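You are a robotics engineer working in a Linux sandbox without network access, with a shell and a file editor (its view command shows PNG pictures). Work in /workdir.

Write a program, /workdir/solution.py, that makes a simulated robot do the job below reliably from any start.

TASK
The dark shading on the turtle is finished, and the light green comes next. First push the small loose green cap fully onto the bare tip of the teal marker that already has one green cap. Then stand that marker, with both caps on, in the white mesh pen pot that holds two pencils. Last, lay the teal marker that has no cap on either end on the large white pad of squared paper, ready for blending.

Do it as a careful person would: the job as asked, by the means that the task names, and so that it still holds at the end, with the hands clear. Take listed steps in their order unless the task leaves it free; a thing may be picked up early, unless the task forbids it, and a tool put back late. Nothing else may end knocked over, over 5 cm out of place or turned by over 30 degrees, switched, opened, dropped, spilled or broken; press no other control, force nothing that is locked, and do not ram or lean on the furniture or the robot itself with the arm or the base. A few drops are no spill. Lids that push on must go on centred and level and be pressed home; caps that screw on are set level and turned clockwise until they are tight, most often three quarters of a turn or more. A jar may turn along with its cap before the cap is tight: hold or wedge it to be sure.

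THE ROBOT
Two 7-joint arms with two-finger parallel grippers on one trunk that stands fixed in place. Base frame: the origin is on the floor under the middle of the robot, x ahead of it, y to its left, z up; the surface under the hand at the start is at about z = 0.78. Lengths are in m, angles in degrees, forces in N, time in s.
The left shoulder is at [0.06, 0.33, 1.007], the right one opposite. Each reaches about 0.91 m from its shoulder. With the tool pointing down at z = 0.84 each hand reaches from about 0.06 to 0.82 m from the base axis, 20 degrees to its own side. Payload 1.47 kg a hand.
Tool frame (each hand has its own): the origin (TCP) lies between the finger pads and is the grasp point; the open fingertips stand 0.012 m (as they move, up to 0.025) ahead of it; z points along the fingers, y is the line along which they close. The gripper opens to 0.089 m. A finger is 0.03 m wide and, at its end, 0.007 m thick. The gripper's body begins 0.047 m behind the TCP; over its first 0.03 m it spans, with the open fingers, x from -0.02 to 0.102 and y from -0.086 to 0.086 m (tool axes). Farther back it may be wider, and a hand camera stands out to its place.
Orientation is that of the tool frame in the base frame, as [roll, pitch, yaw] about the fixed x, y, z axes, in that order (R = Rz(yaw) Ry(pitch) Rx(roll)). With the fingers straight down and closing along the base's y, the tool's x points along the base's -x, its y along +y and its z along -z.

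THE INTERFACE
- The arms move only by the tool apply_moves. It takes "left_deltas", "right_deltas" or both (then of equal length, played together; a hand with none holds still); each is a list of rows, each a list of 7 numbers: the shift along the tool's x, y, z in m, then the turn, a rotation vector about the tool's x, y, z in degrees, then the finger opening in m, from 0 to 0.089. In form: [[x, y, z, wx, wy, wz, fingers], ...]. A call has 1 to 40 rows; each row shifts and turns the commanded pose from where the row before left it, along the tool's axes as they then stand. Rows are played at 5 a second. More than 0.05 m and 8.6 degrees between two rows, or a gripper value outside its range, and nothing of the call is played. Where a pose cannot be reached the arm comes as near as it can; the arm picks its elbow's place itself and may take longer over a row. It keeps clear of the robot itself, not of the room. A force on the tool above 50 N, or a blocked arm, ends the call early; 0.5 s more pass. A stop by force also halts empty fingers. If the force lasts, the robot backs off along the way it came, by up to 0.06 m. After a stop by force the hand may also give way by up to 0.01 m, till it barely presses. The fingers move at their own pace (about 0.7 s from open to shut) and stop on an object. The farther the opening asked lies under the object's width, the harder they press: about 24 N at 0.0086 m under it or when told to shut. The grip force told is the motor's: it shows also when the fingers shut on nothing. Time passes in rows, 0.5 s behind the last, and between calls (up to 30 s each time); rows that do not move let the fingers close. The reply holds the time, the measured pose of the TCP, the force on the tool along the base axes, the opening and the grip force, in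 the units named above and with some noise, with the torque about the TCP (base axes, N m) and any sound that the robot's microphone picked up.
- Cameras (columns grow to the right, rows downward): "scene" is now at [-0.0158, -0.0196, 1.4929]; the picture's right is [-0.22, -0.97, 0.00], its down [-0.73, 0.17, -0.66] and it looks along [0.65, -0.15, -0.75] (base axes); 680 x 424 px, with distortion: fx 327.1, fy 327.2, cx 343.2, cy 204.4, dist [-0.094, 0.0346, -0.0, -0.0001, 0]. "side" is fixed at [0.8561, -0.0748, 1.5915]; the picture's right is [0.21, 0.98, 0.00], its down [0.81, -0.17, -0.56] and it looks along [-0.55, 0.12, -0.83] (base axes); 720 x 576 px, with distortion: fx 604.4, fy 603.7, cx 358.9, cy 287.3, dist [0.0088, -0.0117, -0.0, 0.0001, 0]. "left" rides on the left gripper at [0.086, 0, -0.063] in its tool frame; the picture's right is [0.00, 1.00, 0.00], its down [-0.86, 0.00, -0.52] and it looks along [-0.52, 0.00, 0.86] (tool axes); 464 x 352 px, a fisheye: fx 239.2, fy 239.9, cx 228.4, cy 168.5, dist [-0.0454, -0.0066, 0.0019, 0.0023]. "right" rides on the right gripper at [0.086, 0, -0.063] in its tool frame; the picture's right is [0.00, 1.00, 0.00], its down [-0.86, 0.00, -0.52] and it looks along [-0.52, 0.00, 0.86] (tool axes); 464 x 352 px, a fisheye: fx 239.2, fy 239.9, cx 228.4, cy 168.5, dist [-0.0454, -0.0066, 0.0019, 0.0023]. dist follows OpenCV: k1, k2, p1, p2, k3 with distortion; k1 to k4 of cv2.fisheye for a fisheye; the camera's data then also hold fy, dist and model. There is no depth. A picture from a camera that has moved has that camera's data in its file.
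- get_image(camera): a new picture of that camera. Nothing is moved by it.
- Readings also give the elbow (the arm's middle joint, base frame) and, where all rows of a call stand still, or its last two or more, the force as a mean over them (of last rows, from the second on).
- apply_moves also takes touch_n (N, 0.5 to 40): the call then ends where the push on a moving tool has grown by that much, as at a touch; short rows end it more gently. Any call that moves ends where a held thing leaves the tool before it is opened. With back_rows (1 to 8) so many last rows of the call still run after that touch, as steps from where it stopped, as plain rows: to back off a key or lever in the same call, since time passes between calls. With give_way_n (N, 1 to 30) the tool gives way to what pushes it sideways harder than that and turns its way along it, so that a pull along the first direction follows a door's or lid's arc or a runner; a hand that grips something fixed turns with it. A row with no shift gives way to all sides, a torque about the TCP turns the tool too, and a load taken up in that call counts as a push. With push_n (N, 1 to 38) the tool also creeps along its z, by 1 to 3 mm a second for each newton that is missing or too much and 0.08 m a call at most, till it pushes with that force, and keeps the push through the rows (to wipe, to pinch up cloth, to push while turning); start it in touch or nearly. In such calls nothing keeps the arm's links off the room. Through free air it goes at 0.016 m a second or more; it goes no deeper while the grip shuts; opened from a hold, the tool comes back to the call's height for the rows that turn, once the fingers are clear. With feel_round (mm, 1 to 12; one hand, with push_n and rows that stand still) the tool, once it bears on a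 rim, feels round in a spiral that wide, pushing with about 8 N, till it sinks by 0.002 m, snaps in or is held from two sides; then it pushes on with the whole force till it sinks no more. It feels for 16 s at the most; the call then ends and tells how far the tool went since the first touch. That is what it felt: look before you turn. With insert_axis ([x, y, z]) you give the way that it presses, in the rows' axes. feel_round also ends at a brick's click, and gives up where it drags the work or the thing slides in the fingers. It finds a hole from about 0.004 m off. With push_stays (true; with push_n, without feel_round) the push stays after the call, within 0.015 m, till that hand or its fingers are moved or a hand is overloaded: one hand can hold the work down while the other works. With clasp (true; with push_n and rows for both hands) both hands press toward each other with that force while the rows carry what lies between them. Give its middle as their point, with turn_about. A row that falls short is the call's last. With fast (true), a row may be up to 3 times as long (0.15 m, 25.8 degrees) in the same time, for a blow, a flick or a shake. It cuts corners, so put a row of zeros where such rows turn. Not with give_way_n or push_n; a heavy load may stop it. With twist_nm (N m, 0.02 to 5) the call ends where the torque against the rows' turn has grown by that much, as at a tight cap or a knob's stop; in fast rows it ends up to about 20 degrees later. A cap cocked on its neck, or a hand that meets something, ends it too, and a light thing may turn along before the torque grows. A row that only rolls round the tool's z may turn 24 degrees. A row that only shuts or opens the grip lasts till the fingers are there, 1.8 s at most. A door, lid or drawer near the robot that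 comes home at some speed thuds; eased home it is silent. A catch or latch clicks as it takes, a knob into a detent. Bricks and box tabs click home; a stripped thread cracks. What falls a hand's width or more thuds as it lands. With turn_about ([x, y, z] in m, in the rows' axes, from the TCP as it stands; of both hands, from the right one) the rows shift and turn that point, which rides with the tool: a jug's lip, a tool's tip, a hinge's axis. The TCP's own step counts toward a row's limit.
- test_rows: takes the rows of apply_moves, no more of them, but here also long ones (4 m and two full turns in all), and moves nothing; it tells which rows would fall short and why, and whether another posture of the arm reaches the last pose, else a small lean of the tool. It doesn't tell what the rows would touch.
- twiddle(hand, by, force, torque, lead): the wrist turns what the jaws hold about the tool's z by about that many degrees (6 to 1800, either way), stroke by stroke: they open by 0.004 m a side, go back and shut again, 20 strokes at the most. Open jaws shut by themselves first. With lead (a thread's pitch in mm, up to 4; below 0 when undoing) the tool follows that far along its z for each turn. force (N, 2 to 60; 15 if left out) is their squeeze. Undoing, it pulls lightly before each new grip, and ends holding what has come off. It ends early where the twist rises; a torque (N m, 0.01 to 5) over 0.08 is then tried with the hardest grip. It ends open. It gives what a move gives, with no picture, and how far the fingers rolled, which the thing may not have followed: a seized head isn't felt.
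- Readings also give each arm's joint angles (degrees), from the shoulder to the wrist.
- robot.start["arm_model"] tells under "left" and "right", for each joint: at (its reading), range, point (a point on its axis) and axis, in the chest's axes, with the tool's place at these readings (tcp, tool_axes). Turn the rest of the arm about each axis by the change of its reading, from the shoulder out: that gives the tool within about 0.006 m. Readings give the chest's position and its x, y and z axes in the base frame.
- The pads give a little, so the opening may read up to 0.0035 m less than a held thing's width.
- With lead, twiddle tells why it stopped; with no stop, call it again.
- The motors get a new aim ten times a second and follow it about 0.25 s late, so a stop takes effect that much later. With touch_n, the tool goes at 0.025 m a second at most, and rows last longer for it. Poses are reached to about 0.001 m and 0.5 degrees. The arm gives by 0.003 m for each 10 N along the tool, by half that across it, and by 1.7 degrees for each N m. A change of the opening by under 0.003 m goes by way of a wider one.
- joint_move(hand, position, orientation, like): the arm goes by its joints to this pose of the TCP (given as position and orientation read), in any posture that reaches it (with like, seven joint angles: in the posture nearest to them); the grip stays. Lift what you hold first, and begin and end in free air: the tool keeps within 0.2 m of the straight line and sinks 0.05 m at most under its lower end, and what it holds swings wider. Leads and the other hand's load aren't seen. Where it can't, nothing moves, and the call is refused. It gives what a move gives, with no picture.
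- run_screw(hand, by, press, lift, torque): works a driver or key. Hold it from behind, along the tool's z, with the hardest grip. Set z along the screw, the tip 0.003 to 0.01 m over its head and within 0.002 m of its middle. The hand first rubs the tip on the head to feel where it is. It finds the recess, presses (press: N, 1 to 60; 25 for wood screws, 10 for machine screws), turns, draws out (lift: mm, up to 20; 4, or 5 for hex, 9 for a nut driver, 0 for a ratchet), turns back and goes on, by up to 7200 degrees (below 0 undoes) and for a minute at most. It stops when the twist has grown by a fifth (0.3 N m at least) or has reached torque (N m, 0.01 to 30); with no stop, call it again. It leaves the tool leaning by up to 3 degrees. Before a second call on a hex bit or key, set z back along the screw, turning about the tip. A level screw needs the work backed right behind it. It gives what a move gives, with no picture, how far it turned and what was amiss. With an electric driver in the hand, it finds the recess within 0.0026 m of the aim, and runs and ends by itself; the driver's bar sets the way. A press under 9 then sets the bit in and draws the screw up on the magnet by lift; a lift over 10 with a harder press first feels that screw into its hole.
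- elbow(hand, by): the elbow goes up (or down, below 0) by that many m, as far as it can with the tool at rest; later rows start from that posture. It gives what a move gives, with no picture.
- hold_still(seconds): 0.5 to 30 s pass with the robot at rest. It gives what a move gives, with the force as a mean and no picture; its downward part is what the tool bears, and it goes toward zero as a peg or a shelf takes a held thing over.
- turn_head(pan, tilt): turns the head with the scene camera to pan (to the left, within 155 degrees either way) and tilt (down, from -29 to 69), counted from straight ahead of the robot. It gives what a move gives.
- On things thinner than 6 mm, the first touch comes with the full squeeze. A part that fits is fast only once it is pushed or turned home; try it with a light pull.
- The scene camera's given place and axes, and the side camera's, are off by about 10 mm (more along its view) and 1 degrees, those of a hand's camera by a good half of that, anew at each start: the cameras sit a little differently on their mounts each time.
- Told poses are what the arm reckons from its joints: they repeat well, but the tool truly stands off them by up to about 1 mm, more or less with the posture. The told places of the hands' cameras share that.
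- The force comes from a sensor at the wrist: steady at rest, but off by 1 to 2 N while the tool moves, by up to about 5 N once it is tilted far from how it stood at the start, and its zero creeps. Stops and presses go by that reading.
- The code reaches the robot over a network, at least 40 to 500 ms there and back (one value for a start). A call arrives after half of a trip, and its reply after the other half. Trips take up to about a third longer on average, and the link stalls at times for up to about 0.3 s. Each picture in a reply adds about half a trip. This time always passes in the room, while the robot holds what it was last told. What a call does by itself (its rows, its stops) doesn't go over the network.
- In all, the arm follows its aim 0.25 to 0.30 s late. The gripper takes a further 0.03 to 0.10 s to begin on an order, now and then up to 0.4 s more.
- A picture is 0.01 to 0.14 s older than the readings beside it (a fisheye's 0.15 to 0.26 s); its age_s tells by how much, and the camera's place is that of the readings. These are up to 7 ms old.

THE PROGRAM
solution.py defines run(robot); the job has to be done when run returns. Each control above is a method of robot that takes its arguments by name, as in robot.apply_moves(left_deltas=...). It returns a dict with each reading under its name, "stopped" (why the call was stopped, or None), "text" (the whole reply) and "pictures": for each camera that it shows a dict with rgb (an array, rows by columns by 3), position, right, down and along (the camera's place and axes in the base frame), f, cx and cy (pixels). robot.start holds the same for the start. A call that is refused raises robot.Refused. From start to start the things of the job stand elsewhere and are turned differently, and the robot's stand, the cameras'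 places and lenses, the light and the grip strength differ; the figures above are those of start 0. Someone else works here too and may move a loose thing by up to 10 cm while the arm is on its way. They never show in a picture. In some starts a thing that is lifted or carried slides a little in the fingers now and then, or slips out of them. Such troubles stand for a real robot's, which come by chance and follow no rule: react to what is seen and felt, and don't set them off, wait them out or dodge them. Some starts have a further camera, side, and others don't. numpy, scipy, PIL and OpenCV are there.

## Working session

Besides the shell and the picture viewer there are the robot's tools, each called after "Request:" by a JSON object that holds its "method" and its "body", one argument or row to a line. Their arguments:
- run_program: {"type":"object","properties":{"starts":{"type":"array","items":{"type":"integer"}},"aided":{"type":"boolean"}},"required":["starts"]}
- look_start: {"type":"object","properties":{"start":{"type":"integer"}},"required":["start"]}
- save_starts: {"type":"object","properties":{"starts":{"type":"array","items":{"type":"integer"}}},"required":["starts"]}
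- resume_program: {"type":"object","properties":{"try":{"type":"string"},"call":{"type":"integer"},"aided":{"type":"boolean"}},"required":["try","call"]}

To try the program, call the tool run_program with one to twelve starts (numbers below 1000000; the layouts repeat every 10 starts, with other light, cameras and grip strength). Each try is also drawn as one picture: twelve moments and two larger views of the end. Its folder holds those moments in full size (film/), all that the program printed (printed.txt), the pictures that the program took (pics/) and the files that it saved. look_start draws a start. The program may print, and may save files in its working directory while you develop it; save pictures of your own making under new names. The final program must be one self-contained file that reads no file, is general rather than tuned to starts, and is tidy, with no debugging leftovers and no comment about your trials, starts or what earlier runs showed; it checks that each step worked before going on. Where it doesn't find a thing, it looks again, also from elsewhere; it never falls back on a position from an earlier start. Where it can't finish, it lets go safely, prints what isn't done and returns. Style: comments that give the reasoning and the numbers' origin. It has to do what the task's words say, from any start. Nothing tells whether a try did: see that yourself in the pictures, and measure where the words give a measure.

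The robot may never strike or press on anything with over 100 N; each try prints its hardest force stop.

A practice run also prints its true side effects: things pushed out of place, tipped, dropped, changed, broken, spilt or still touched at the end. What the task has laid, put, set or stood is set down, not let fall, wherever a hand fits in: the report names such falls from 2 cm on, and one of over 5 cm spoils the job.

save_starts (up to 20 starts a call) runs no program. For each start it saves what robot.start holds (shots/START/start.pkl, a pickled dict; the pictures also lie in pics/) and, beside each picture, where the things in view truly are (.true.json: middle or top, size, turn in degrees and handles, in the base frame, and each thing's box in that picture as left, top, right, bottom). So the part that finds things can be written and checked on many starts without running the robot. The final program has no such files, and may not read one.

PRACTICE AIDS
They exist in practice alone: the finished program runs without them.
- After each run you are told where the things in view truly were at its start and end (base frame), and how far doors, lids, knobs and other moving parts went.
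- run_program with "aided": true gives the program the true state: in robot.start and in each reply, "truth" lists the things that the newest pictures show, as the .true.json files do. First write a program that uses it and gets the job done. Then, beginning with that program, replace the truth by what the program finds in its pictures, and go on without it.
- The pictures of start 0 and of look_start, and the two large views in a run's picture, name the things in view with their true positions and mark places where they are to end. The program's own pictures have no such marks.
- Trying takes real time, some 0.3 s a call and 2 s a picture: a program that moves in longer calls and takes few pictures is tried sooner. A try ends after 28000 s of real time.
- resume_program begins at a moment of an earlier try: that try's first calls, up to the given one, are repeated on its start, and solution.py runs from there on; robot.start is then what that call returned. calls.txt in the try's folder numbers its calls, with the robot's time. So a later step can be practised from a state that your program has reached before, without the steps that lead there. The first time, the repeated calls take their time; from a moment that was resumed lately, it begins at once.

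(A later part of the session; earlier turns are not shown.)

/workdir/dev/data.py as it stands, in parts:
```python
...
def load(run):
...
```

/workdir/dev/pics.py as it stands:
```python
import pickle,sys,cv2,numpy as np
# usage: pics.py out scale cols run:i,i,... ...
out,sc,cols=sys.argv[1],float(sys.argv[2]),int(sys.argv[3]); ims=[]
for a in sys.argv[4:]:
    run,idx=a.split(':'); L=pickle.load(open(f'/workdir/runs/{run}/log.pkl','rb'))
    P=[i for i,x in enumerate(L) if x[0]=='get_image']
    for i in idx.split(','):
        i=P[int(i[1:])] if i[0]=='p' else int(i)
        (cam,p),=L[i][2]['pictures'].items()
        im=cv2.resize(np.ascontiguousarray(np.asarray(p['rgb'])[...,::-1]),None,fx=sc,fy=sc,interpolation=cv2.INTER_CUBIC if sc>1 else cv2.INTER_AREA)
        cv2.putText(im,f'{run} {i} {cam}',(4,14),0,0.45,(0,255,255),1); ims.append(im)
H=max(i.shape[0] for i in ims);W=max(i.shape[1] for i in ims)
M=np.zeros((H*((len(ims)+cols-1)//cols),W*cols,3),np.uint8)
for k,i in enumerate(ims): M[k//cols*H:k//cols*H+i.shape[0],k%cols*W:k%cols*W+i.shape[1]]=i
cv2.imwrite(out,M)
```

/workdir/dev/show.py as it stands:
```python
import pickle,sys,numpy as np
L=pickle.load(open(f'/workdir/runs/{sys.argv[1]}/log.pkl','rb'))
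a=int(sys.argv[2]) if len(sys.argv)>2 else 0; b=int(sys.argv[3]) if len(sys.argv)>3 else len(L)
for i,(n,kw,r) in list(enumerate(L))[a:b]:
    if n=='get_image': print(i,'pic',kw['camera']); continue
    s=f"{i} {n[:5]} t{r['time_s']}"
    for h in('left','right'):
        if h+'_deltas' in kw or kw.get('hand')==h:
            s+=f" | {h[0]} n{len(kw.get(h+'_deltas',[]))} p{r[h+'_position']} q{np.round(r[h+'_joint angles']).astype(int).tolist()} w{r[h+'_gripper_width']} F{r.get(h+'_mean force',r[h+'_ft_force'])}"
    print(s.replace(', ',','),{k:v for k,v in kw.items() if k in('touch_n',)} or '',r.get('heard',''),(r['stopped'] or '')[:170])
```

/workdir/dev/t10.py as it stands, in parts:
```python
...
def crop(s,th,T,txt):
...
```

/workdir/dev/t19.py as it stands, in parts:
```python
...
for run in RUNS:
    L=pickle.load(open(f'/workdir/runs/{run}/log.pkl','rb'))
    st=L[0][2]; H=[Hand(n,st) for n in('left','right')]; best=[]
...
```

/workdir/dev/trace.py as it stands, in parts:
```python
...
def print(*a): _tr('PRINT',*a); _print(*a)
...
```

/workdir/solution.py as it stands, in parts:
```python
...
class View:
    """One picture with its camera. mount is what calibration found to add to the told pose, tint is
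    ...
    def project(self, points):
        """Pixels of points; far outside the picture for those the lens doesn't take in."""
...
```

Request:
{"method": "run_program", "body": {
  "starts": [10,11,12,14,15,16,17,18,19],
  "aided": true
}}

```text
start 10: the program ran to its end; ended at 705 s after 270 calls; force stops 0; side effects: marker dark is still touched; picture: runs/015_start10/film.png
truly, at the start (base frame, m): dark green marker middle [0.622, 0.178, 0.786], turned -126.0 degrees; pen pot top [0.315, -0.197, 0.784], turned -129.0 degrees; light green marker middle [0.36, 0.115, 0.786], turned 0.0 degrees; grid paper pad middle [0.543, -0.082, 0.782], turned 90.0 degrees; pencil middle [0.308, -0.213, 0.857], turned -129.0 degrees; pencil middle [0.3, -0.207, 0.857], turned -129.0 degrees; pen pot middle [0.315, -0.197, 0.829], turned -129.0 degrees; dark green brush tip cap middle [0.42, -0.08, 0.797], turned -90.0 degrees; dark green fine tip cap middle [0.559, 0.222, 0.787], turned 54.0 degrees; turtle card strip middle [0.549, -0.115, 0.784], its own corners [[0.638, -0.178, 0.784], [0.512, -0.012, 0.784], [0.459, -0.051, 0.784], [0.585, -0.218, 0.784]], 100% lying open; white card panel middle [0.548, -0.295, 0.78], its own corners [[0.48, -0.25, 0.78], [0.483, -0.345, 0.78], [0.616, -0.34, 0.78], [0.613, -0.245, 0.78]], 100% lying open; thanks stamp middle [0.645, 0.335, 0.789], turned -82.0 degrees; green card strip middle [0.54, -0.41, 0.78], its own corners [[0.488, -0.375, 0.78], [0.483, -0.435, 0.78], [0.592, -0.445, 0.78], [0.597, -0.385, 0.78]], 100% lying open; stamp scrubber middle [0.525, 0.44, 0.786], turned -88.0 degrees; turtle stamp middle [0.744, 0.071, 0.789], turned -40.0 degrees; square punch lever middle [0.754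, -0.3, 0.833], turned to -0.0 degrees (shut 0.0, open 20.0)
truly, at the end (base frame, m): dark green marker middle [0.424, 0.421, 0.882], turned -90.0 degrees; light green marker middle [0.36, 0.115, 0.786], turned 0.0 degrees; grid paper pad middle [0.543, -0.082, 0.782], turned 90.0 degrees; dark green fine tip cap middle [0.35, 0.421, 0.863], turned 90.0 degrees; stamp scrubber middle [0.525, 0.44, 0.786], turned -88.0 degrees; spray button middle [0.53, 0.575, 0.892], slid to -0.0 (shut 0.0, open 0.006); stamp cleaner spray middle [0.53, 0.575, 0.83], turned -90.0 degrees; flower stamp middle [0.65, 0.425, 0.789], turned -100.0 degrees; star stamp middle [0.645, 0.505, 0.789], turned -70.0 degrees; thanks stamp middle [0.645, 0.335, 0.789], turned -82.0 degrees; gift box lid middle [0.525, 0.74, 0.816], turned -84.0 degrees; dotted embossing plate middle [0.525, -0.575, 0.783], turned -88.0 degrees; gift box middle [0.525, 0.74, 0.8], turned -84.0 degrees; gold ink pad lid middle [0.77, 0.425, 0.794], turned -93.0 degrees; gold ink pad middle [0.77, 0.425, 0.787], turned -93.0 degrees; red ink cube lid middle [0.76, 0.53, 0.794], turned -78.0 degrees
truly, parts that move: square punch lever turns from 0 (shut) to 20 (open) degrees: -0 at the start, -0 to -0 on the way, -0 at the end; spray button slides from 0 (shut) to 6 (open) mm: -0 at the start, -0 to -0 on the way, -0 at the end; square punch ram slides from 0 (shut) to 8 (open) mm: -0 at the start, -0 to -0 on the way, -0 at the end; turtle stamp case lid turns from 0 (shut) to 178 (open) degrees: -0 at the start, -0 to -0 on the way, -0 at the end; embossing machine crank turns from 0 (shut) to 360 (open) degrees: -0 at the start, -0 to -0 on the way, -0 at the end
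While capping the marker: the loose cap slipped out of the fingers.
While capping the marker: the loose cap is nowhere to be seen.
While capping the marker: the loose cap is nowhere to be seen.
While capping the marker: the right hand didn't get where it should.
While clearing the hands: the marker with the green cap met something on its way down
While capping the marker: the loose cap is nowhere to be seen.
While clearing the hands: the marker with the green cap met something on its way down
Not done: capping the marker, standing it in the pot, laying the other marker on the pad.

start 11: the program ran to its end; ended at 219 s after 99 calls; force stops 0; side effects: none; picture: runs/015_start11/film.png
truly, at the start (base frame, m): dark green marker middle [0.672, 0.228, 0.786], turned -126.0 degrees; pen pot top [0.402, -0.113, 0.784], turned -4.0 degrees; light green marker middle [0.41, 0.165, 0.786], turned 0.0 degrees; grid paper pad middle [0.612, -0.093, 0.782], turned -88.0 degrees; pencil middle [0.418, -0.119, 0.857], turned -3.0 degrees; pencil middle [0.419, -0.109, 0.857], turned -4.0 degrees; pen pot middle [0.402, -0.113, 0.829], turned -4.0 degrees; dark green brush tip cap middle [0.47, -0.03, 0.797], turned -90.0 degrees; spray button middle [0.58, 0.625, 0.892], slid to -0.0 (shut 0.0, open 0.006); turtle card strip middle [0.605, -0.061, 0.784], its own corners [[0.513, -0.001, 0.784], [0.646, -0.162, 0.784], [0.697, -0.12, 0.784], [0.564, 0.041, 0.784]], 100% lying open; white card panel middle [0.598, -0.245, 0.78], its own corners [[0.53, -0.2, 0.78], [0.533, -0.295, 0.78], [0.666, -0.29, 0.78], [0.663, -0.195, 0.78]], 100% lying open; stamp cleaner spray middle [0.58, 0.625, 0.83], turned -90.0 degrees; green card strip middle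 [0.59, -0.36, 0.78], its own corners [[0.538, -0.325, 0.78], [0.533, -0.385, 0.78], [0.642, -0.395, 0.78], [0.647, -0.335, 0.78]], 100% lying open; gift box lid middle [0.575, 0.79, 0.816], turned -84.0 degrees; stamp scrubber middle [0.575, 0.49, 0.786], turned -88.0 degrees; gift box middle [0.575, 0.79, 0.8], turned -84.0 degrees
truly, at the end (base frame, m): dark green marker middle [0.402, -0.137, 0.878], turned 177.0 degrees; pen pot top [0.402, -0.113, 0.784], turned -4.0 degrees; light green marker middle [0.565, -0.099, 0.79], turned 42.0 degrees; grid paper pad middle [0.612, -0.093, 0.782], turned -88.0 degrees; spray button middle [0.58, 0.625, 0.892], slid to -0.0 (shut 0.0, open 0.006); stamp cleaner spray middle [0.58, 0.625, 0.83], turned -90.0 degrees; dotted embossing plate middle [0.575, -0.525, 0.783], turned -88.0 degrees; stamp scrubber middle [0.575, 0.49, 0.786], turned -88.0 degrees; gift box lid middle [0.575, 0.79, 0.816], turned -84.0 degrees; gift box middle [0.575, 0.79, 0.8], turned -84.0 degrees
truly, parts that move: spray button slides from 0 (shut) to 6 (open) mm: -0 at the start, -0 to -0 on the way, -0 at the end; square punch ram slides from 0 (shut) to 8 (open) mm: -0 at the start, -0 to -0 on the way, -0 at the end; square punch lever turns from 0 (shut) to 20 (open) degrees: -0 at the start, -0 to -0 on the way, -0 at the end; turtle stamp case lid turns from 0 (shut) to 178 (open) degrees: -0 at the start, -0 to -0 on the way, -0 at the end
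The job is done.

start 12: the program ran to its end; ended at 207 s after 90 calls; force stops 0; side effects: none; picture: runs/015_start12/film.png
truly, at the start (base frame, m): dark green marker middle [0.722, 0.228, 0.786], turned -126.0 degrees; pen pot top [0.379, -0.388, 0.784], turned -137.0 degrees; light green marker middle [0.46, 0.165, 0.786], turned 0.0 degrees; grid paper pad middle [0.666, -0.161, 0.782], turned 108.0 degrees; spray button middle [0.63, 0.625, 0.892], slid to -0.0 (shut 0.0, open 0.006); stamp cleaner spray middle [0.63, 0.625, 0.83], turned -90.0 degrees; gift box lid middle [0.625, 0.79, 0.816], turned -84.0 degrees; dark green brush tip cap middle [0.52, -0.03, 0.797], turned -90.0 degrees; pencil middle [0.363, -0.396, 0.857], turned -136.0 degrees; gift box middle [0.625, 0.79, 0.8], turned -84.0 degrees; pencil middle [0.37, -0.403, 0.857], turned -137.0 degrees; pen pot middle [0.379, -0.388, 0.829], turned -137.0 degrees; stamp scrubber middle [0.625, 0.49, 0.786], turned -88.0 degrees; white card panel middle [0.648, -0.245, 0.78], its own corners [[0.58, -0.2, 0.78], [0.583, -0.295, 0.78], [0.716, -0.29, 0.78], [0.713, -0.195, 0.78]], 100% lying open; turtle card strip middle [0.682, -0.19, 0.784], its own corners [[0.787, -0.222, 0.784], [0.615, -0.104, 0.784], [0.577, -0.158, 0.784], [0.749, -0.277, 0.784]], 100% lying open; star stamp middle [0.745, 0.555, 0.789], turned -70.0 degrees
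truly, at the end (base frame, m): dark green marker middle [0.362, -0.37, 0.878], turned 42.0 degrees; pen pot top [0.379, -0.388, 0.784], turned -137.0 degrees; light green marker middle [0.707, -0.138, 0.79], turned -126.0 degrees; grid paper pad middle [0.667, -0.161, 0.782], turned 109.0 degrees; dark green brush tip cap middle [0.362, -0.37, 0.925], turned 42.0 degrees; pencil middle [0.37, -0.403, 0.857], turned -137.0 degrees; pencil middle [0.363, -0.396, 0.857], turned -136.0 degrees; pen pot middle [0.379, -0.388, 0.829], turned -137.0 degrees; dark green fine tip cap middle [0.362, -0.37, 0.801], turned -138.0 degrees; spray button middle [0.63, 0.625, 0.892], slid to -0.0 (shut 0.0, open 0.006); stamp cleaner spray middle [0.63, 0.625, 0.83], turned -90.0 degrees; dotted embossing plate middle [0.625, -0.525, 0.783], turned -88.0 degrees; stamp scrubber middle [0.625, 0.49, 0.786], turned -88.0 degrees
truly, parts that move: spray button slides from 0 (shut) to 6 (open) mm: -0 at the start, -0 to -0 on the way, -0 at the end; square punch ram slides from 0 (shut) to 8 (open) mm: -0 at the start, -0 to -0 on the way, -0 at the end; square punch lever turns from 0 (shut) to 20 (open) degrees: -0 at the start, -0 to -0 on the way, -0 at the end; turtle stamp case lid turns from 0 (shut) to 178 (open) degrees: -0 at the start, -0 to -0 on the way, -0 at the end
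The job is done.

start 14: the program ran to its end; ended at 1308 s after 407 calls; force stops 0; side effects: pencil red on the floor; pencil red was pushed out of place; pen pot was pushed out of place; pencil green was pushed out of place; picture: runs/015_start14/film.png
truly, at the start (base frame, m): dark green marker middle [0.722, 0.228, 0.786], turned -126.0 degrees; pen pot top [0.378, -0.079, 0.784], turned -62.0 degrees; light green marker middle [0.46, 0.165, 0.786], turned 0.0 degrees; grid paper pad middle [0.65, -0.008, 0.782], turned -92.0 degrees; pencil middle [0.381, -0.096, 0.857], turned -61.0 degrees; pencil middle [0.391, -0.091, 0.857], turned -62.0 degrees; pen pot middle [0.378, -0.079, 0.829], turned -62.0 degrees; dark green fine tip cap middle [0.659, 0.272, 0.787], turned 54.0 degrees; stamp scrubber middle [0.625, 0.49, 0.786], turned -88.0 degrees; thanks stamp middle [0.745, 0.385, 0.789], turned -82.0 degrees; dark green brush tip cap middle [0.52, -0.03, 0.797], turned -90.0 degrees; spray button middle [0.63, 0.625, 0.892], slid to -0.0 (shut 0.0, open 0.006); flower stamp middle [0.75, 0.475, 0.789], turned -100.0 degrees; stamp cleaner spray middle [0.63, 0.625, 0.83], turned -90.0 degrees; star stamp middle [0.745, 0.555, 0.789], turned -70.0 degrees; white card panel middle [0.648, -0.245, 0.78], its own corners [[0.58, -0.2, 0.78], [0.583, -0.295, 0.78], [0.716, -0.29, 0.78], [0.713, -0.195, 0.78]], 100% lying open
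truly, at the end (base frame, m): dark green marker middle [0.329, 0.091, 0.787], turned 124.0 degrees; light green marker middle [0.46, 0.165, 0.786], turned 0.0 degrees; grid paper pad middle [0.65, -0.008, 0.782], turned -92.0 degrees; spray button middle [0.63, 0.625, 0.892], slid to -0.0 (shut 0.0, open 0.006); stamp cleaner spray middle [0.63, 0.625, 0.83], turned -90.0 degrees; dotted embossing plate middle [0.625, -0.525, 0.783], turned -88.0 degrees; stamp scrubber middle [0.625, 0.49, 0.786], turned -88.0 degrees
truly, parts that move: spray button slides from 0 (shut) to 6 (open) mm: -0 at the start, -0 to -0 on the way, -0 at the end; square punch ram slides from 0 (shut) to 8 (open) mm: -0 at the start, -0 to -0 on the way, -0 at the end; square punch lever turns from 0 (shut) to 20 (open) degrees: -0 at the start, -0 to -0 on the way, -0 at the end; turtle stamp case lid turns from 0 (shut) to 178 (open) degrees: -0 at the start, -0 to -0 on the way, -0 at the end; embossing machine crank turns from 0 (shut) to 360 (open) degrees: -0 at the start, -0 to -0 on the way, -0 at the end; heat tool switch slides from 0 (shut) to 10 (open) mm: 0 at the start, 0 to 0 on the way, 0 at the end
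While capping the marker: the loose cap slipped out of the fingers.
While standing it in the pot: the pen pot doesn't stay in view.
While standing it in the pot: the pen pot doesn't stay in view.
While standing it in the pot: the pen pot doesn't stay in view.
While standing it in the pot: the pen pot doesn't stay in view.
While standing it in the pot: the pen pot is nowhere to be seen.
While standing it in the pot: the pen pot is nowhere to be seen.
While standing it in the pot: the pen pot is nowhere to be seen.
Not done: standing it in the pot, laying the other marker on the pad.

start 15: the program ran to its end; ended at 205 s after 89 calls; force stops 0; side effects: none; picture: runs/015_start15/film.png
truly, at the start (base frame, m): dark green marker middle [0.622, 0.228, 0.786], turned -126.0 degrees; pen pot top [0.352, -0.26, 0.784], turned 77.0 degrees; light green marker middle [0.36, 0.165, 0.786], turned 0.0 degrees; grid paper pad middle [0.55, -0.101, 0.782], turned 180.0 degrees; pencil middle [0.361, -0.245, 0.857], turned 77.0 degrees; pencil middle [0.351, -0.243, 0.857], turned 76.0 degrees; pen pot middle [0.352, -0.26, 0.829], turned 77.0 degrees; white card panel middle [0.548, -0.245, 0.78], its own corners [[0.48, -0.2, 0.78], [0.483, -0.295, 0.78], [0.616, -0.29, 0.78], [0.613, -0.195, 0.78]], 100% lying open; dark green brush tip cap middle [0.42, -0.03, 0.797], turned -90.0 degrees; dark green fine tip cap middle [0.559, 0.272, 0.787], turned 54.0 degrees; turtle card strip middle [0.583, -0.095, 0.784], its own corners [[0.647, -0.006, 0.784], [0.479, -0.131, 0.784], [0.519, -0.184, 0.784], [0.686, -0.059, 0.784]], 100% lying open; green card strip middle [0.54, -0.36, 0.78], its own corners [[0.488, -0.325, 0.78], [0.483, -0.385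, 0.78], [0.592, -0.395, 0.78], [0.597, -0.335, 0.78]], 100% lying open; square punch lever middle [0.754, -0.25, 0.833], turned to -0.0 degrees (shut 0.0, open 20.0); thanks stamp middle [0.645, 0.385, 0.789], turned -82.0 degrees; turtle stamp middle [0.744, 0.121, 0.789], turned -40.0 degrees; square punch middle [0.755, -0.25, 0.803], turned -90.0 degrees
truly, at the end (base frame, m): dark green marker middle [0.329, -0.251, 0.878], turned 165.0 degrees; pen pot top [0.352, -0.26, 0.784], turned 77.0 degrees; light green marker middle [0.54, -0.059, 0.79], turned -55.0 degrees; grid paper pad middle [0.55, -0.101, 0.782], turned 180.0 degrees; spray button middle [0.53, 0.625, 0.892], slid to -0.0 (shut 0.0, open 0.006); stamp cleaner spray middle [0.53, 0.625, 0.83], turned -90.0 degrees; dark green brush tip cap middle [0.329, -0.251, 0.925], turned -105.0 degrees; dotted embossing plate middle [0.525, -0.525, 0.783], turned -88.0 degrees; stamp scrubber middle [0.525, 0.49, 0.786], turned -88.0 degrees; gift box lid middle [0.525, 0.79, 0.816], turned -84.0 degrees; pencil middle [0.361, -0.245, 0.857], turned 77.0 degrees; pencil middle [0.351, -0.243, 0.857], turned 76.0 degrees; pen pot middle [0.352, -0.26, 0.829], turned 77.0 degrees; gift box middle [0.525, 0.79, 0.8], turned -84.0 degrees; dark green fine tip cap middle [0.329, -0.251, 0.801], turned -15.0 degrees; green card strip middle [0.54, -0.36, 0.78], its own corners [[0.488, -0.325, 0.78], [0.483, -0.385, 0.78], [0.592, -0.395, 0.78], [0.597, -0.335, 0.78]], 100% lying open
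truly, parts that move: square punch lever turns from 0 (shut) to 20 (open) degrees: -0 at the start, -0 to -0 on the way, -0 at the end; spray button slides from 0 (shut) to 6 (open) mm: -0 at the start, -0 to -0 on the way, -0 at the end; square punch ram slides from 0 (shut) to 8 (open) mm: -0 at the start, -0 to -0 on the way, -0 at the end; turtle stamp case lid turns from 0 (shut) to 178 (open) degrees: -0 at the start, -0 to -0 on the way, -0 at the end
While standing it in the pot: there is no clear way for the right hand.
While standing it in the pot: there is no clear way for the right hand.
The job is done.

start 16: the program ran to its end; ended at 280 s after 110 calls; force stops 0; side effects: none; picture: runs/015_start16/film.png
truly, at the start (base frame, m): dark green marker middle [0.672, 0.228, 0.786], turned -126.0 degrees; pen pot top [0.438, -0.35, 0.784], turned 109.0 degrees; light green marker middle [0.41, 0.165, 0.786], turned 0.0 degrees; grid paper pad middle [0.647, -0.05, 0.782], turned -2.0 degrees; pencil middle [0.437, -0.333, 0.857], turned 110.0 degrees; pencil middle [0.427, -0.336, 0.857], turned 109.0 degrees; pen pot middle [0.438, -0.35, 0.829], turned 109.0 degrees; spray button middle [0.58, 0.625, 0.892], slid to -0.0 (shut 0.0, open 0.006); dark green brush tip cap middle [0.47, -0.03, 0.797], turned -90.0 degrees; white card panel middle [0.598, -0.245, 0.78], its own corners [[0.53, -0.2, 0.78], [0.533, -0.295, 0.78], [0.666, -0.29, 0.78], [0.663, -0.195, 0.78]], 100% lying open; green card strip middle [0.59, -0.36, 0.78], its own corners [[0.538, -0.325, 0.78], [0.533, -0.385, 0.78], [0.642, -0.395, 0.78], [0.647, -0.335, 0.78]], 100% lying open; stamp cleaner spray middle [0.58, 0.625, 0.83], turned -90.0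 degrees; turtle card strip middle [0.614, -0.055, 0.784], its own corners [[0.547, -0.142, 0.784], [0.719, -0.022, 0.784], [0.681, 0.032, 0.784], [0.509, -0.087, 0.784]], 100% lying open; stamp scrubber middle [0.575, 0.49, 0.786], turned -88.0 degrees; gift box lid middle [0.575, 0.79, 0.816], turned -84.0 degrees; gift box middle [0.575, 0.79, 0.8], turned -84.0 degrees
truly, at the end (base frame, m): dark green marker middle [0.462, -0.342, 0.878], turned -159.0 degrees; pen pot top [0.438, -0.35, 0.784], turned 109.0 degrees; light green marker middle [0.676, -0.081, 0.79], turned -57.0 degrees; grid paper pad middle [0.647, -0.05, 0.782], turned -2.0 degrees; dark green brush tip cap middle [0.462, -0.342, 0.925], turned 21.0 degrees; spray button middle [0.58, 0.625, 0.892], slid to -0.0 (shut 0.0, open 0.006); pencil middle [0.427, -0.336, 0.857], turned 109.0 degrees; pencil middle [0.437, -0.333, 0.857], turned 110.0 degrees; pen pot middle [0.438, -0.35, 0.829], turned 109.0 degrees; stamp cleaner spray middle [0.58, 0.625, 0.83], turned -90.0 degrees; dark green fine tip cap middle [0.462, -0.342, 0.801], turned 21.0 degrees; dotted embossing plate middle [0.575, -0.525, 0.783], turned -88.0 degrees; stamp scrubber middle [0.575, 0.49, 0.786], turned -88.0 degrees; gift box lid middle [0.575, 0.79, 0.816], turned -84.0 degrees; gift box middle [0.575, 0.79, 0.8], turned -84.0 degrees
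truly, parts that move: spray button slides from 0 (shut) to 6 (open) mm: -0 at the start, -0 to -0 on the way, -0 at the end; square punch ram slides from 0 (shut) to 8 (open) mm: -0 at the start, -0 to -0 on the way, -0 at the end; square punch lever turns from 0 (shut) to 20 (open) degrees: -0 at the start, -0 to -0 on the way, -0 at the end; turtle stamp case lid turns from 0 (shut) to 178 (open) degrees: -0 at the start, -0 to -0 on the way, -0 at the end
While capping the marker: the loose cap doesn't stay in view.
The job is done.

start 17: the program ran to its end; ended at 195 s after 93 calls; force stops 0; side effects: none; picture: runs/015_start17/film.png
truly, at the start (base frame, m): dark green marker middle [0.622, 0.178, 0.786], turned -126.0 degrees; pen pot top [0.367, -0.356, 0.784], turned -31.0 degrees; light green marker middle [0.36, 0.115, 0.786], turned 0.0 degrees; grid paper pad middle [0.553, -0.065, 0.782], turned 76.0 degrees; dark green fine tip cap middle [0.559, 0.222, 0.787], turned 54.0 degrees; dark green brush tip cap middle [0.42, -0.08, 0.797], turned -90.0 degrees; pencil middle [0.384, -0.36, 0.857], turned -31.0 degrees; pencil middle [0.378, -0.369, 0.857], turned -31.0 degrees; pen pot middle [0.367, -0.356, 0.829], turned -31.0 degrees; thanks stamp middle [0.645, 0.335, 0.789], turned -82.0 degrees; turtle card strip middle [0.551, -0.098, 0.784], its own corners [[0.622, -0.181, 0.784], [0.54, 0.011, 0.784], [0.479, -0.015, 0.784], [0.562, -0.207, 0.784]], 100% lying open; stamp scrubber middle [0.525, 0.44, 0.786], turned -88.0 degrees; white card panel middle [0.548, -0.295, 0.78], its own corners [[0.48, -0.25, 0.78], [0.483, -0.345, 0.78], [0.616, -0.34, 0.78], [0.613, -0.245, 0.78]], 100% lying open; turtle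 stamp middle [0.744, 0.071, 0.789], turned -40.0 degrees; flower stamp middle [0.65, 0.425, 0.789], turned -100.0 degrees; black ink pad lid middle [0.765, 0.305, 0.794], turned -86.0 degrees
truly, at the end (base frame, m): dark green marker middle [0.378, -0.336, 0.878], turned 150.0 degrees; pen pot top [0.367, -0.356, 0.784], turned -31.0 degrees; light green marker middle [0.586, -0.036, 0.79], turned 26.0 degrees; grid paper pad middle [0.553, -0.065, 0.782], turned 76.0 degrees; spray button middle [0.53, 0.575, 0.892], slid to -0.0 (shut 0.0, open 0.006); dark green brush tip cap middle [0.378, -0.336, 0.925], turned 150.0 degrees; pencil middle [0.378, -0.369, 0.857], turned -31.0 degrees; pencil middle [0.384, -0.36, 0.857], turned -31.0 degrees; stamp cleaner spray middle [0.53, 0.575, 0.83], turned -90.0 degrees; pen pot middle [0.367, -0.356, 0.829], turned -31.0 degrees; dotted embossing plate middle [0.525, -0.575, 0.783], turned -88.0 degrees; dark green fine tip cap middle [0.378, -0.336, 0.801], turned -30.0 degrees; gift box lid middle [0.525, 0.74, 0.816], turned -84.0 degrees; stamp scrubber middle [0.525, 0.44, 0.786], turned -88.0 degrees; gift box middle [0.525, 0.74, 0.8], turned -84.0 degrees; green card strip middle [0.54, -0.41, 0.78], its own corners [[0.488, -0.375, 0.78], [0.483, -0.435, 0.78], [0.592, -0.445, 0.78], [0.597, -0.385, 0.78]], 100% lying open
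truly, parts that move: spray button slides from 0 (shut) to 6 (open) mm: -0 at the start, -0 to -0 on the way, -0 at the end; square punch ram slides from 0 (shut) to 8 (open) mm: -0 at the start, -0 to -0 on the way, -0 at the end; square punch lever turns from 0 (shut) to 20 (open) degrees: -0 at the start, -0 to -0 on the way, -0 at the end; turtle stamp case lid turns from 0 (shut) to 178 (open) degrees: -0 at the start, -0 to -0 on the way, -0 at the end
The job is done.

start 18: the program ran to its end; ended at 382 s after 155 calls; force stops 0; side effects: none; picture: runs/015_start18/film.png
truly, at the start (base frame, m): dark green marker middle [0.722, 0.178, 0.786], turned -126.0 degrees; pen pot top [0.497, -0.145, 0.784], turned 6.0 degrees; light green marker middle [0.46, 0.115, 0.786], turned 0.0 degrees; grid paper pad middle [0.696, -0.008, 0.782], turned -92.0 degrees; pencil middle [0.513, -0.138, 0.857], turned 6.0 degrees; pencil middle [0.514, -0.149, 0.857], turned 6.0 degrees; pen pot middle [0.497, -0.145, 0.829], turned 6.0 degrees; dark green brush tip cap middle [0.52, -0.08, 0.797], turned -90.0 degrees; dark green fine tip cap middle [0.659, 0.222, 0.787], turned 54.0 degrees; stamp scrubber middle [0.625, 0.44, 0.786], turned -88.0 degrees; turtle card strip middle [0.692, 0.025, 0.784], its own corners [[0.605, 0.092, 0.784], [0.724, -0.08, 0.784], [0.779, -0.042, 0.784], [0.66, 0.13, 0.784]], 100% lying open; thanks stamp middle [0.745, 0.335, 0.789], turned -82.0 degrees; spray button middle [0.63, 0.575, 0.892], slid to -0.0 (shut 0.0, open 0.006)
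truly, at the end (base frame, m): dark green marker middle [0.492, -0.121, 0.878], turned -80.0 degrees; pen pot top [0.497, -0.145, 0.784], turned 6.0 degrees; light green marker middle [0.649, -0.012, 0.79], turned 32.0 degrees; grid paper pad middle [0.696, -0.008, 0.782], turned -92.0 degrees; spray button middle [0.63, 0.575, 0.892], slid to -0.0 (shut 0.0, open 0.006); stamp cleaner spray middle [0.63, 0.575, 0.83], turned -90.0 degrees; dotted embossing plate middle [0.625, -0.575, 0.783], turned -88.0 degrees; gift box lid middle [0.625, 0.74, 0.816], turned -84.0 degrees; stamp scrubber middle [0.625, 0.44, 0.786], turned -88.0 degrees; gift box middle [0.625, 0.74, 0.8], turned -84.0 degrees
truly, parts that move: spray button slides from 0 (shut) to 6 (open) mm: -0 at the start, -0 to -0 on the way, -0 at the end; square punch ram slides from 0 (shut) to 8 (open) mm: -0 at the start, -0 to -0 on the way, -0 at the end; square punch lever turns from 0 (shut) to 20 (open) degrees: -0 at the start, -0 to -0 on the way, -0 at the end; turtle stamp case lid turns from 0 (shut) to 178 (open) degrees: -0 at the start, -0 to -0 on the way, -0 at the end
While capping the marker: the pictures don't show how the fingers hold their load.
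While capping the marker: the pictures don't show how the fingers hold their load.
While capping the marker: the pictures don't show how the fingers hold their load.
While capping the marker: the pictures don't show how the fingers hold their load.
While standing it in the pot: the pictures don't show how the fingers hold their load.
While standing it in the pot: the pictures don't show how the fingers hold their load.
While standing it in the pot: the pictures don't show how the fingers hold their load.
While standing it in the pot: the pictures don't show how the fingers hold their load.
While clearing the hands: there is no place to put the marker with the green cap down
The job is done.

start 19: the program ran to its end; ended at 213 s after 88 calls; force stops 0; side effects: none; picture: runs/015_start19/film.png
truly, at the start (base frame, m): dark green marker middle [0.622, 0.178, 0.786], turned -126.0 degrees; pen pot top [0.291, -0.125, 0.784], turned -154.0 degrees; light green marker middle [0.36, 0.115, 0.786], turned 0.0 degrees; grid paper pad middle [0.546, -0.04, 0.782], turned 6.0 degrees; pencil middle [0.278, -0.137, 0.857], turned -155.0 degrees; pencil middle [0.274, -0.127, 0.857], turned -154.0 degrees; pen pot middle [0.291, -0.125, 0.829], turned -154.0 degrees; dark green fine tip cap middle [0.559, 0.222, 0.787], turned 54.0 degrees; dark green brush tip cap middle [0.42, -0.08, 0.797], turned -90.0 degrees; turtle card strip middle [0.514, -0.049, 0.784], its own corners [[0.46, -0.145, 0.784], [0.613, -0.002, 0.784], [0.568, 0.046, 0.784], [0.415, -0.097, 0.784]], 100% lying open; thanks stamp middle [0.645, 0.335, 0.789], turned -82.0 degrees; stamp scrubber middle [0.525, 0.44, 0.786], turned -88.0 degrees; white card panel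 middle [0.548, -0.295, 0.78], its own corners [[0.48, -0.25, 0.78], [0.483, -0.345, 0.78], [0.616, -0.34, 0.78], [0.613, -0.245, 0.78]], 100% lying open; turtle stamp middle [0.744, 0.071, 0.789], turned -40.0 degrees; flower stamp middle [0.65, 0.425, 0.789], turned -100.0 degrees; black ink pad lid middle [0.765, 0.305, 0.794], turned -86.0 degrees
truly, at the end (base frame, m): dark green marker middle [0.304, -0.148, 0.878], turned 118.0 degrees; pen pot top [0.291, -0.125, 0.784], turned -154.0 degrees; light green marker middle [0.582, -0.068, 0.79], turned -49.0 degrees; grid paper pad middle [0.546, -0.04, 0.782], turned 6.0 degrees; spray button middle [0.53, 0.575, 0.892], slid to -0.0 (shut 0.0, open 0.006); stamp cleaner spray middle [0.53, 0.575, 0.83], turned -90.0 degrees; dotted embossing plate middle [0.525, -0.575, 0.783], turned -88.0 degrees; gift box lid middle [0.525, 0.74, 0.816], turned -84.0 degrees; stamp scrubber middle [0.525, 0.44, 0.786], turned -88.0 degrees; gift box middle [0.525, 0.74, 0.8], turned -84.0 degrees; green card strip middle [0.54, -0.41, 0.78], its own corners [[0.488, -0.375, 0.78], [0.483, -0.435, 0.78], [0.592, -0.445, 0.78], [0.597, -0.385, 0.78]], 100% lying open; star stamp middle [0.645, 0.505, 0.789], turned -70.0 degrees; dark green brush tip cap middle [0.304, -0.148, 0.925], turned 117.0 degrees
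truly, parts that move: spray button slides from 0 (shut) to 6 (open) mm: -0 at the start, -0 to -0 on the way, -0 at the end; square punch ram slides from 0 (shut) to 8 (open) mm: -0 at the start, -0 to -0 on the way, -0 at the end; square punch lever turns from 0 (shut) to 20 (open) degrees: -0 at the start, -0 to -0 on the way, -0 at the end; turtle stamp case lid turns from 0 (shut) to 178 (open) degrees: -0 at the start, -0 to -0 on the way, -0 at the end
The job is done.
```

```bash
cd /workdir && cut -c1-150 runs/015_start10/trace.txt | sed -n 8,75p
```

```text
16 t26 ready 0.7791 cpu8.9
18 t35 sight pot True [(0.68,0.0)] [316.0,-196.0,828.0] err[1.0,0.5,-0.9] 0deg  
20 t38 sight B True [(0.65,0.0),(0.64,0.0)] [359.0,100.0,786.0] err[-0.6,-2.1,-0.8] 180deg  
22 t45 withdraw left
24 t47 sight C True [(0.95,-0.0),(0.54,0.0)] [420.0,-80.0,797.0] err[0.3,-0.3,-0.9] 0deg  
26 t52 sight M True [(0.81,0.0),(0.4,0.0)] [607.0,188.0,786.0] err[-0.7,-0.1,-0.8] 0deg  
29 t59 sight M True [(0.91,0.4),(0.3,0.12)] [606.0,188.0,786.0] err[-2.1,-0.1,-0.8] 0deg  
31 t65 feel left 3 False left 0.9  [0.1, 0.1, -0.1]
33 t67 fingers left 0 0.0136
36 t71 sight C True [(0.88,0.46),(0.64,0.23)] [421.0,-80.0,797.0] err[0.9,-0.5,-0.9] 0deg  
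36 t71 sight pot True [(0.46,0.31)] [315.0,-198.0,828.0] err[0.3,-1.3,-0.9] 0deg unclear 
38 t77 feel right 3 False left 0.8  [0.1, 0.3, 0.5]
40 t79 fingers right 0 0.014
41 t81 meeting left ('[500.0,20.0,889.0]', [0.48, -0.84, 0.26]) cpu0.7
43 t94 !!  stopped in row 19 (right hand): the held thing left the tool; the commanded pose is now th 
43 t94 PRINT While capping the marker: the loose cap slipped out of the fingers.
46 t105 sight C False [(0.6,0.0),(0.58,0.0)] TRUE [508.0,-92.0,791.0]   
47 t110 withdraw left
49 t117 withdraw right
50 t117 clue C [(0.67, 0.0), (0.65, 0.0)] ['[431.0,390.0]', '[424.0,384.0]'] true [500.0,-77.0]
52 t119 sight C False []    
56 t132 sight C False []    
58 t137 sight C False [(0.6,0.0),(0.53,0.0)] TRUE [508.0,-92.0,791.0]   
60 t142 sight C False [(0.58,0.0),(0.55,0.0)] TRUE [508.0,-92.0,791.0]   
62 t153 withdraw left
64 t157 sight C False []    
65 t158 withdraw left
68 t169 sight C False [] TRUE [508.0,-92.0,791.0]   
70 t174 sight C False [(0.35,0.0),(0.35,0.0)] TRUE [508.0,-92.0,791.0]   
72 t180 sight C False [(0.58,0.0),(0.53,0.0)] TRUE [508.0,-92.0,791.0]   
74 t189 sight C False [(0.51,0.0),(0.27,0.0)]    
76 t193 sight C False [(0.37,0.0),(0.3,0.0)]    
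80 t206 sight C False []    
83 t214 sight C False [(0.29,0.0),(0.27,0.0)] TRUE [508.0,-92.0,791.0]   
85 t222 sight C False [] TRUE [508.0,-92.0,791.0]   
87 t224 sight C False [] TRUE [508.0,-92.0,791.0]   
88 t226 withdraw left
90 t228 sight C False []    
91 t229 withdraw left
93 t231 sight C False []    
95 t238 sight C False []    
97 t242 sight C False []    
99 t246 sight C False []    
101 t248 sight C False []    
103 t251 sight C False []    
105 t253 sight C False [(0.35,0.0),(0.31,0.0)]    
105 t253 PRINT While capping the marker: the loose cap is nowhere to be seen.
107 t257 sight C False [(0.6,0.0),(0.53,0.0)] TRUE [508.0,-92.0,791.0]   
108 t261 withdraw left
109 t266 withdraw right
110 t266 clue C [(0.69, 0.0), (0.68, 0.0)] ['[390.0,408.0]', '[384.0,401.0]'] true [500.0,-77.0]
112 t269 sight C False []    
114 t274 sight C False []    
116 t279 sight C False [(0.58,0.0),(0.46,0.0)] TRUE [508.0,-92.0,791.0]   
119 t289 sight C False [(0.59,0.0),(0.49,0.0)] TRUE [508.0,-92.0,791.0]   
121 t295 sight C False [] TRUE [508.0,-92.0,791.0]   
125 t311 sight C False [] TRUE [508.0,-92.0,791.0]   
130 t333 sight C False [(0.32,0.0)] TRUE [508.0,-92.0,791.0]   
133 t344 sight C False [(0.6,0.0),(0.53,0.0)] TRUE [508.0,-92.0,791.0]   
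137 t359 sight C False [(0.28,0.0),(0.28,0.0)]    
139 t362 sight C False [(0.3,0.0),(0.25,0.0)]    
142 t367 sight C False []    
145 t371 sight C False []    
147 t376 sight C False [(0.29,-0.0)] TRUE [508.0,-92.0,791.0]   
149 t378 sight C False [] TRUE [508.0,-92.0,791.0]   
151 t384 sight C False [] TRUE [508.0,-92.0,791.0]   
155 t397 sight C False [] TRUE [508.0,-92.0,791.0]   
158 t407 sight C False []    
```

```bash
cd /workdir && python dev/pics.py /tmp/a.png 1 3 015_start10:46,58,60,72,74,20 && python - <<'E'
import pickle
L=pickle.load(open('/workdir/runs/015_start10/log.pkl','rb'))
print([t for t in L[46][2]['truth'] if 'brush' in t['name']])
E
python dev/show.py 015_start10 41 46 | cut -c1-250
```

```text
[{'name': 'dark green brush tip cap', 'centre': [0.5, -0.077, 0.791], 'size': [0.014, 0.013, 0.035], 'yaw': 28.0, 'tilt': 90, 'foot_top_z': [0.784, 0.797]}]
41 apply t80.6 | r n6 p[0.4209,-0.0811,0.8642] q[7,3,27,133,-2,45,-146] w0.014 F[-0.15,0.58,0.63]   
42 apply t90.0 | r n40 p[0.4842,-0.0722,0.8892] q[8,24,11,102,28,76,-7] w0.0136 F[-0.2,0.0,0.4]   
43 apply t94.2 | r n27 p[0.5248,-0.0663,0.9048] q[7,36,2,90,50,92,81] w0.0 F[-0.1,0.9,0.1]   stopped in row 19 (right hand): the held thing left the tool; the commanded pose is now the measured one
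44 apply t102.9 | r n40 p[0.5125,-0.0501,0.9759] q[10,18,21,93,3,76,-56] w0.0604 F[0.0,0.4,0.1]   
45 apply t105.4 | r n10 p[0.5108,-0.0477,0.9901] q[10,12,24,100,-5,69,-85] w0.0604 F[0.0,0.25,-0.04]   
```

View /tmp/a.png

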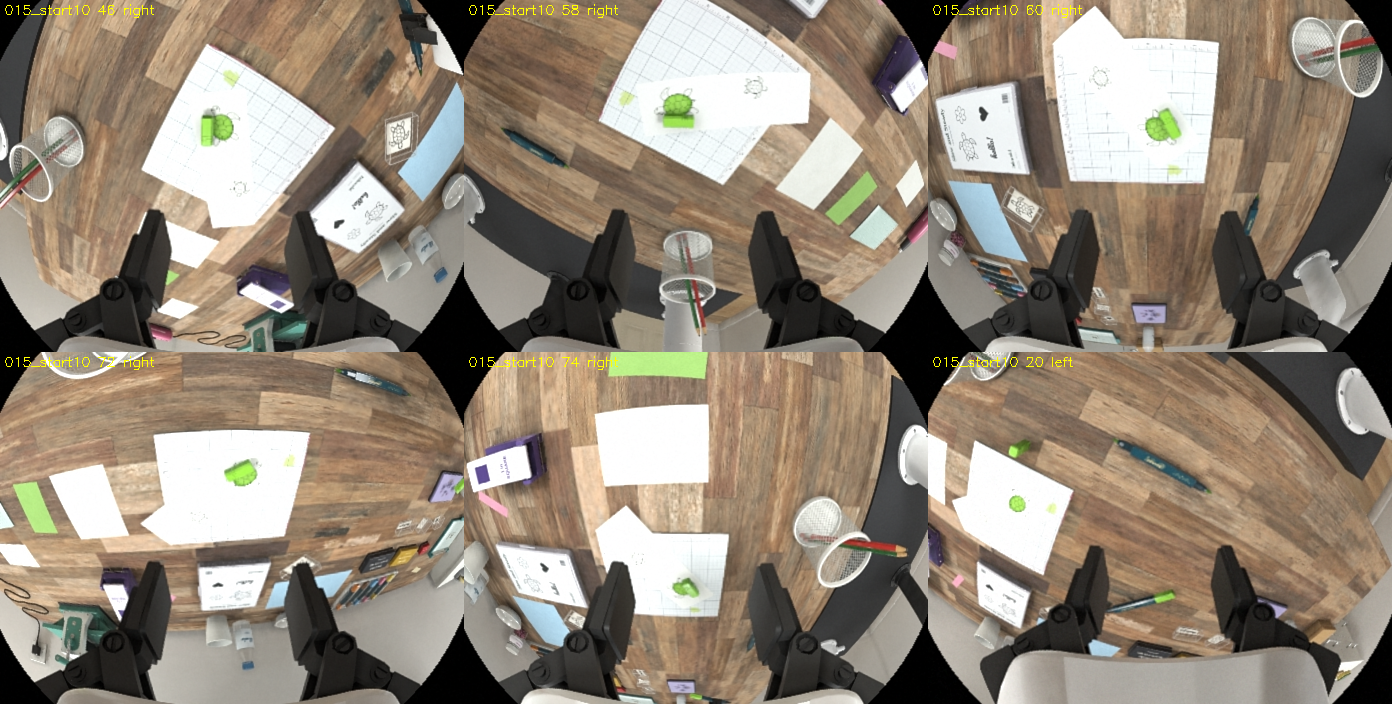

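```bash
cd /workdir && cat > dev/crop.py <<'E'
import pickle,sys,cv2,numpy as np
sys.path.insert(0,'/workdir')
from solution import View
# usage: crop.py out x,y,z half scale cols run:i,i,...
out=sys.argv[1]; P=np.array([float(v) for v in sys.argv[2].split(',')]); h=int(sys.argv[3]); sc=float(sys.argv[4]); cols=int(sys.argv[5]); ims=[]
for a in sys.argv[6:]:
    run,idx=a.split(':'); L=pickle.load(open(f'/workdir/runs/{run}/log.pkl','rb'))
    for i in map(int,idx.split(',')):
        (cam,p),=L[i][2]['pictures'].items(); v=View(p); c=v.project(P)
        im=cv2.getRectSubPix(np.ascontiguousarray(np.asarray(p['rgb'])[...,::-1]),(2*h,2*h),(round(float(c[0]))-.5,round(float(c[1]))-.5))
        im=cv2.resize(im,None,fx=sc,fy=sc,interpolation=cv2.INTER_CUBIC); cv2.putText(im,f'{i} {cam}',(4,14),0,0.45,(0,0,255),1); ims.append(im)
H,W=ims[0].shape[:2]; M=np.zeros((H*((len(ims)+cols-1)//cols),W*cols,3),np.uint8)
for k,i in enumerate(ims): M[k//cols*H:k//cols*H+H,k%cols*W:k%cols*W+W]=i
cv2.imwrite(out,M)
E
python dev/crop.py /tmp/a.png 0.5,-0.077,0.79 36 4 4 015_start10:46,58,60,72; cut -c1-140 runs/015_start14/trace.txt | sed -n 8,62p
```

```text
16 t31 ready 0.7801 cpu8.8
18 t42 sight pot True [(0.73,0.0)] [379.0,-79.0,829.0] err[0.5,-0.3,0.1] 0deg  
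20 t45 sight B True [(0.67,0.0),(0.66,0.0)] [460.0,150.0,787.0] err[-0.0,-1.7,0.1] 0deg  
21 t51 withdraw left
23 t54 sight C True [(0.94,0.0),(0.36,0.0)] [520.0,-30.0,798.0] err[0.2,0.5,0.1] 0deg  
25 t60 sight M True [(0.88,0.0),(0.29,0.0)] [706.0,237.0,787.0] err[-1.2,-1.7,0.2] 1deg  
27 t65 sight M True [(0.93,0.43),(0.93,0.43)] [706.0,238.0,787.0] err[-1.6,-0.4,0.1] 0deg  
29 t72 feel left 3 False left 0.9  [0.0, 0.3, 0.0]
31 t75 fingers left 0 0.0136
34 t81 sight C True [(0.92,0.43),(0.61,0.05)] [520.0,-30.0,798.0] err[0.1,0.0,0.1] 0deg  
36 t89 feel right 3 False left 0.8  [-0.1, 0.0, -0.1]
38 t91 fingers right 0 0.0136
39 t94 !!  stopped in row 6 (right hand): the held thing left the tool; the commanded pose is now the 
39 t94 PRINT While capping the marker: the loose cap slipped out of the fingers.
41 t97 sight C True [(0.93,0.0),(0.93,0.0)] [542.0,-31.0,787.0] err[-0.5,-0.8,-2.3] 7deg unclear 
43 t102 sight C True [(0.88,0.42),(0.87,0.42)] [543.0,-29.0,787.0] err[1.2,0.8,-2.3] 7deg  
45 t107 sight C True [(0.84,0.42),(0.85,0.41)] [542.0,-29.0,787.0] err[0.1,1.2,-2.3] 7deg  
47 t115 feel right 3 True left 1.8  [-0.1, -0.2, 0.6]
50 t119 fingers right 0 0.014
51 t121 meeting left ('[420.0,180.0,890.0]', [-0.5, -0.87, 0.0]) cpu0.7
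57 t138 hold  M slid[1.6,-0.1,0.2] 0.7d err[-0.2,-0.1,-0.5] 1deg C slid[0.3,-0.2,-2.1] -2.9d err[0.2,-1.2,-1.2] 4deg | miss[0.7,-0.9,59.3] 3
60 t141 hold  M slid[-0.3,-0.1,-0.1] -0.1d err[0.2,0.1,-0.5] 1deg C slid[2.2,0.3,-1.1] -5.2d err[0.0,-0.7,-0.3] 4deg | miss[-1.1,0.5,35.1] 5
63 t144 hold  M slid[0.3,0.1,-0.1] 0.0d err[0.1,-0.2,-0.4] 1deg C slid[-0.3,-0.2,0.0] 0.3d err[-0.1,-0.2,0.3] 0deg | miss[0.3,-0.3,34.3] 0.3
65 t152 feel right 3 True left 4.2 gap [0.4,0.6,0.8] [-0.9, -0.6, -0.1]
66 t156 !! snap stopped in row 2 (right hand): it sank and bears again, or is held from two sides; the com 
67 t158 fingers left 0.025 0.0252
70 t160 hold  M slid[0.4,0.0,-0.5] -0.2d err[0.4,0.5,-0.5] 1deg
72 t168 withdraw left
74 t174 hold  M slid[-0.4,0.5,0.6] 0.4d err[0.2,0.0,-0.7] 0deg
75 t174 sight pot False [] TRUE [378.0,-79.0,780.0]   
77 t181 withdraw right
79 t186 sight pot True [(0.7,0.0)] [377.0,-80.0,829.0] err[-1.3,-0.8,0.1] 0deg  
80 t193 withdraw left
82 t198 hold  M slid[0.1,0.0,0.4] 0.0d err[-0.0,0.2,-0.8] 0deg
83 t198 sight pot False [] TRUE [378.0,-79.0,780.0]   
84 t203 withdraw right
86 t209 sight pot True [(0.73,0.0)] [377.0,-80.0,829.0] err[-1.0,-0.2,0.1] 0deg  
87 t215 withdraw left
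89 t220 hold  M slid[-0.7,0.1,0.8] 0.7d err[0.8,0.2,-0.3] 1deg
90 t220 sight pot False [] TRUE [378.0,-80.0,780.0]   
91 t226 withdraw right
93 t231 sight pot True [(0.69,0.0)] [377.0,-80.0,829.0] err[-0.5,-0.2,0.1] 0deg  
94 t238 withdraw left
96 t243 hold  M slid[-0.4,-0.1,1.6] 0.3d err[1.1,-1.4,-0.9] 2deg
97 t243 sight pot False [] TRUE [378.0,-80.0,780.0]   
98 t248 withdraw right
100 t254 sight pot True [(0.68,0.0)] [378.0,-80.0,829.0] err[-0.3,0.0,0.1] 0deg  
101 t260 withdraw left
103 t266 hold  M slid[0.2,-0.1,0.1] 0.4d err[1.2,-1.0,-1.0] 2deg
104 t266 sight pot False [] TRUE [378.0,-80.0,780.0]   
105 t271 withdraw right
107 t276 sight pot True [(0.69,0.0)] [377.0,-80.0,829.0] err[-1.0,-0.5,0.1] 0deg  
108 t283 withdraw left
110 t288 hold  M slid[-0.1,-0.2,-0.4] -0.2d err[0.9,-1.4,-0.6] 2deg
111 t288 sight pot False [] TRUE [378.0,-80.0,780.0]   
```

View /tmp/a.png

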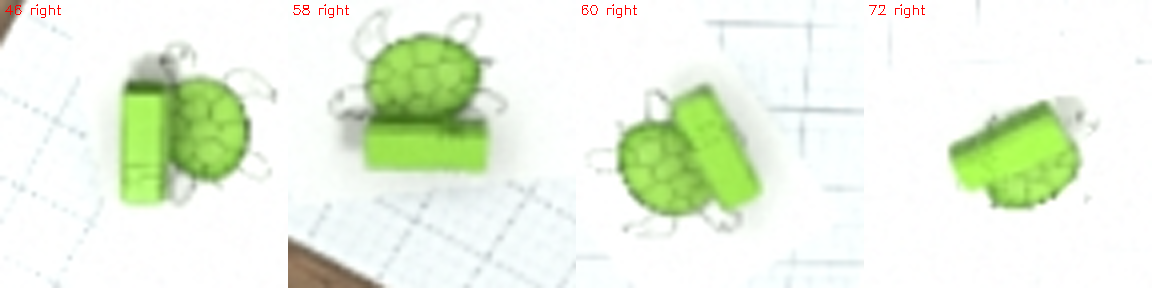

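```bash
cd /workdir && python dev/pics.py /tmp/a.png 0.9 3 015_start14:75,83,111 && grep -nE "!!|PRINT|TRUE" runs/015_start14/trace.txt | awk -F'TRUE' '{k=$2; if(k==""||k!=p) print; if(k!="")p=k}' | cut -c1-150 | head -30; python dev/show.py 015_start14 69 75 | cut -c1-200
```

```text
20:39 t94 !!  stopped in row 6 (right hand): the held thing left the tool; the commanded pose is now the 
21:39 t94 PRINT While capping the marker: the loose cap slipped out of the fingers.
32:66 t156 !! snap stopped in row 2 (right hand): it sank and bears again, or is held from two sides; the com 
37:75 t174 sight pot False [] TRUE [378.0,-79.0,780.0]   
47:90 t220 sight pot False [] TRUE [378.0,-80.0,780.0]   
63:111 t288 PRINT While standing it in the pot: the pen pot doesn't stay in view.
73:125 t333 sight pot False [] TRUE [379.0,-82.0,780.0]   
94:157 t457 PRINT While standing it in the pot: the pen pot doesn't stay in view.
124:200 t597 sight pot False [] TRUE [381.0,-77.0,780.0]   
125:200 t597 PRINT While standing it in the pot: the pen pot doesn't stay in view.
131:212 t655 sight pot False [] TRUE [382.0,-77.0,780.0]   
136:222 t694 sight pot False [] TRUE [386.0,-82.0,780.0]   
157:258 t846 PRINT While standing it in the pot: the pen pot doesn't stay in view.
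158:259 t853 !! thud, thud, thud, thud  
187:310 t1004 PRINT While standing it in the pot: the pen pot is nowhere to be seen.
212:358 t1158 PRINT While standing it in the pot: the pen pot is nowhere to be seen.
235:403 t1290 PRINT While standing it in the pot: the pen pot is nowhere to be seen.
238:407 t1307 PRINT Not done: standing it in the pot, laying the other marker on the pad.
69 pic left
70 pic right
71 apply t166.0 | l n18 p[0.2995,0.5798,1.0496] q[-23,-28,-18,128,-8,78,-148] w0.0604 F[0.34,0.47,0.16]   
72 joint t167.9 | l n0 p[0.2997,0.5801,1.05] q[17,-42,-45,126,-29,87,-128] w0.0604 F[0.1,0.5,0.3]   
73 apply t173.5 | r n23 p[0.3484,-0.0733,1.0531] q[79,7,-10,108,-43,109,-46] w0.0136 F[-0.47,0.56,0.01]   
74 pic right
```

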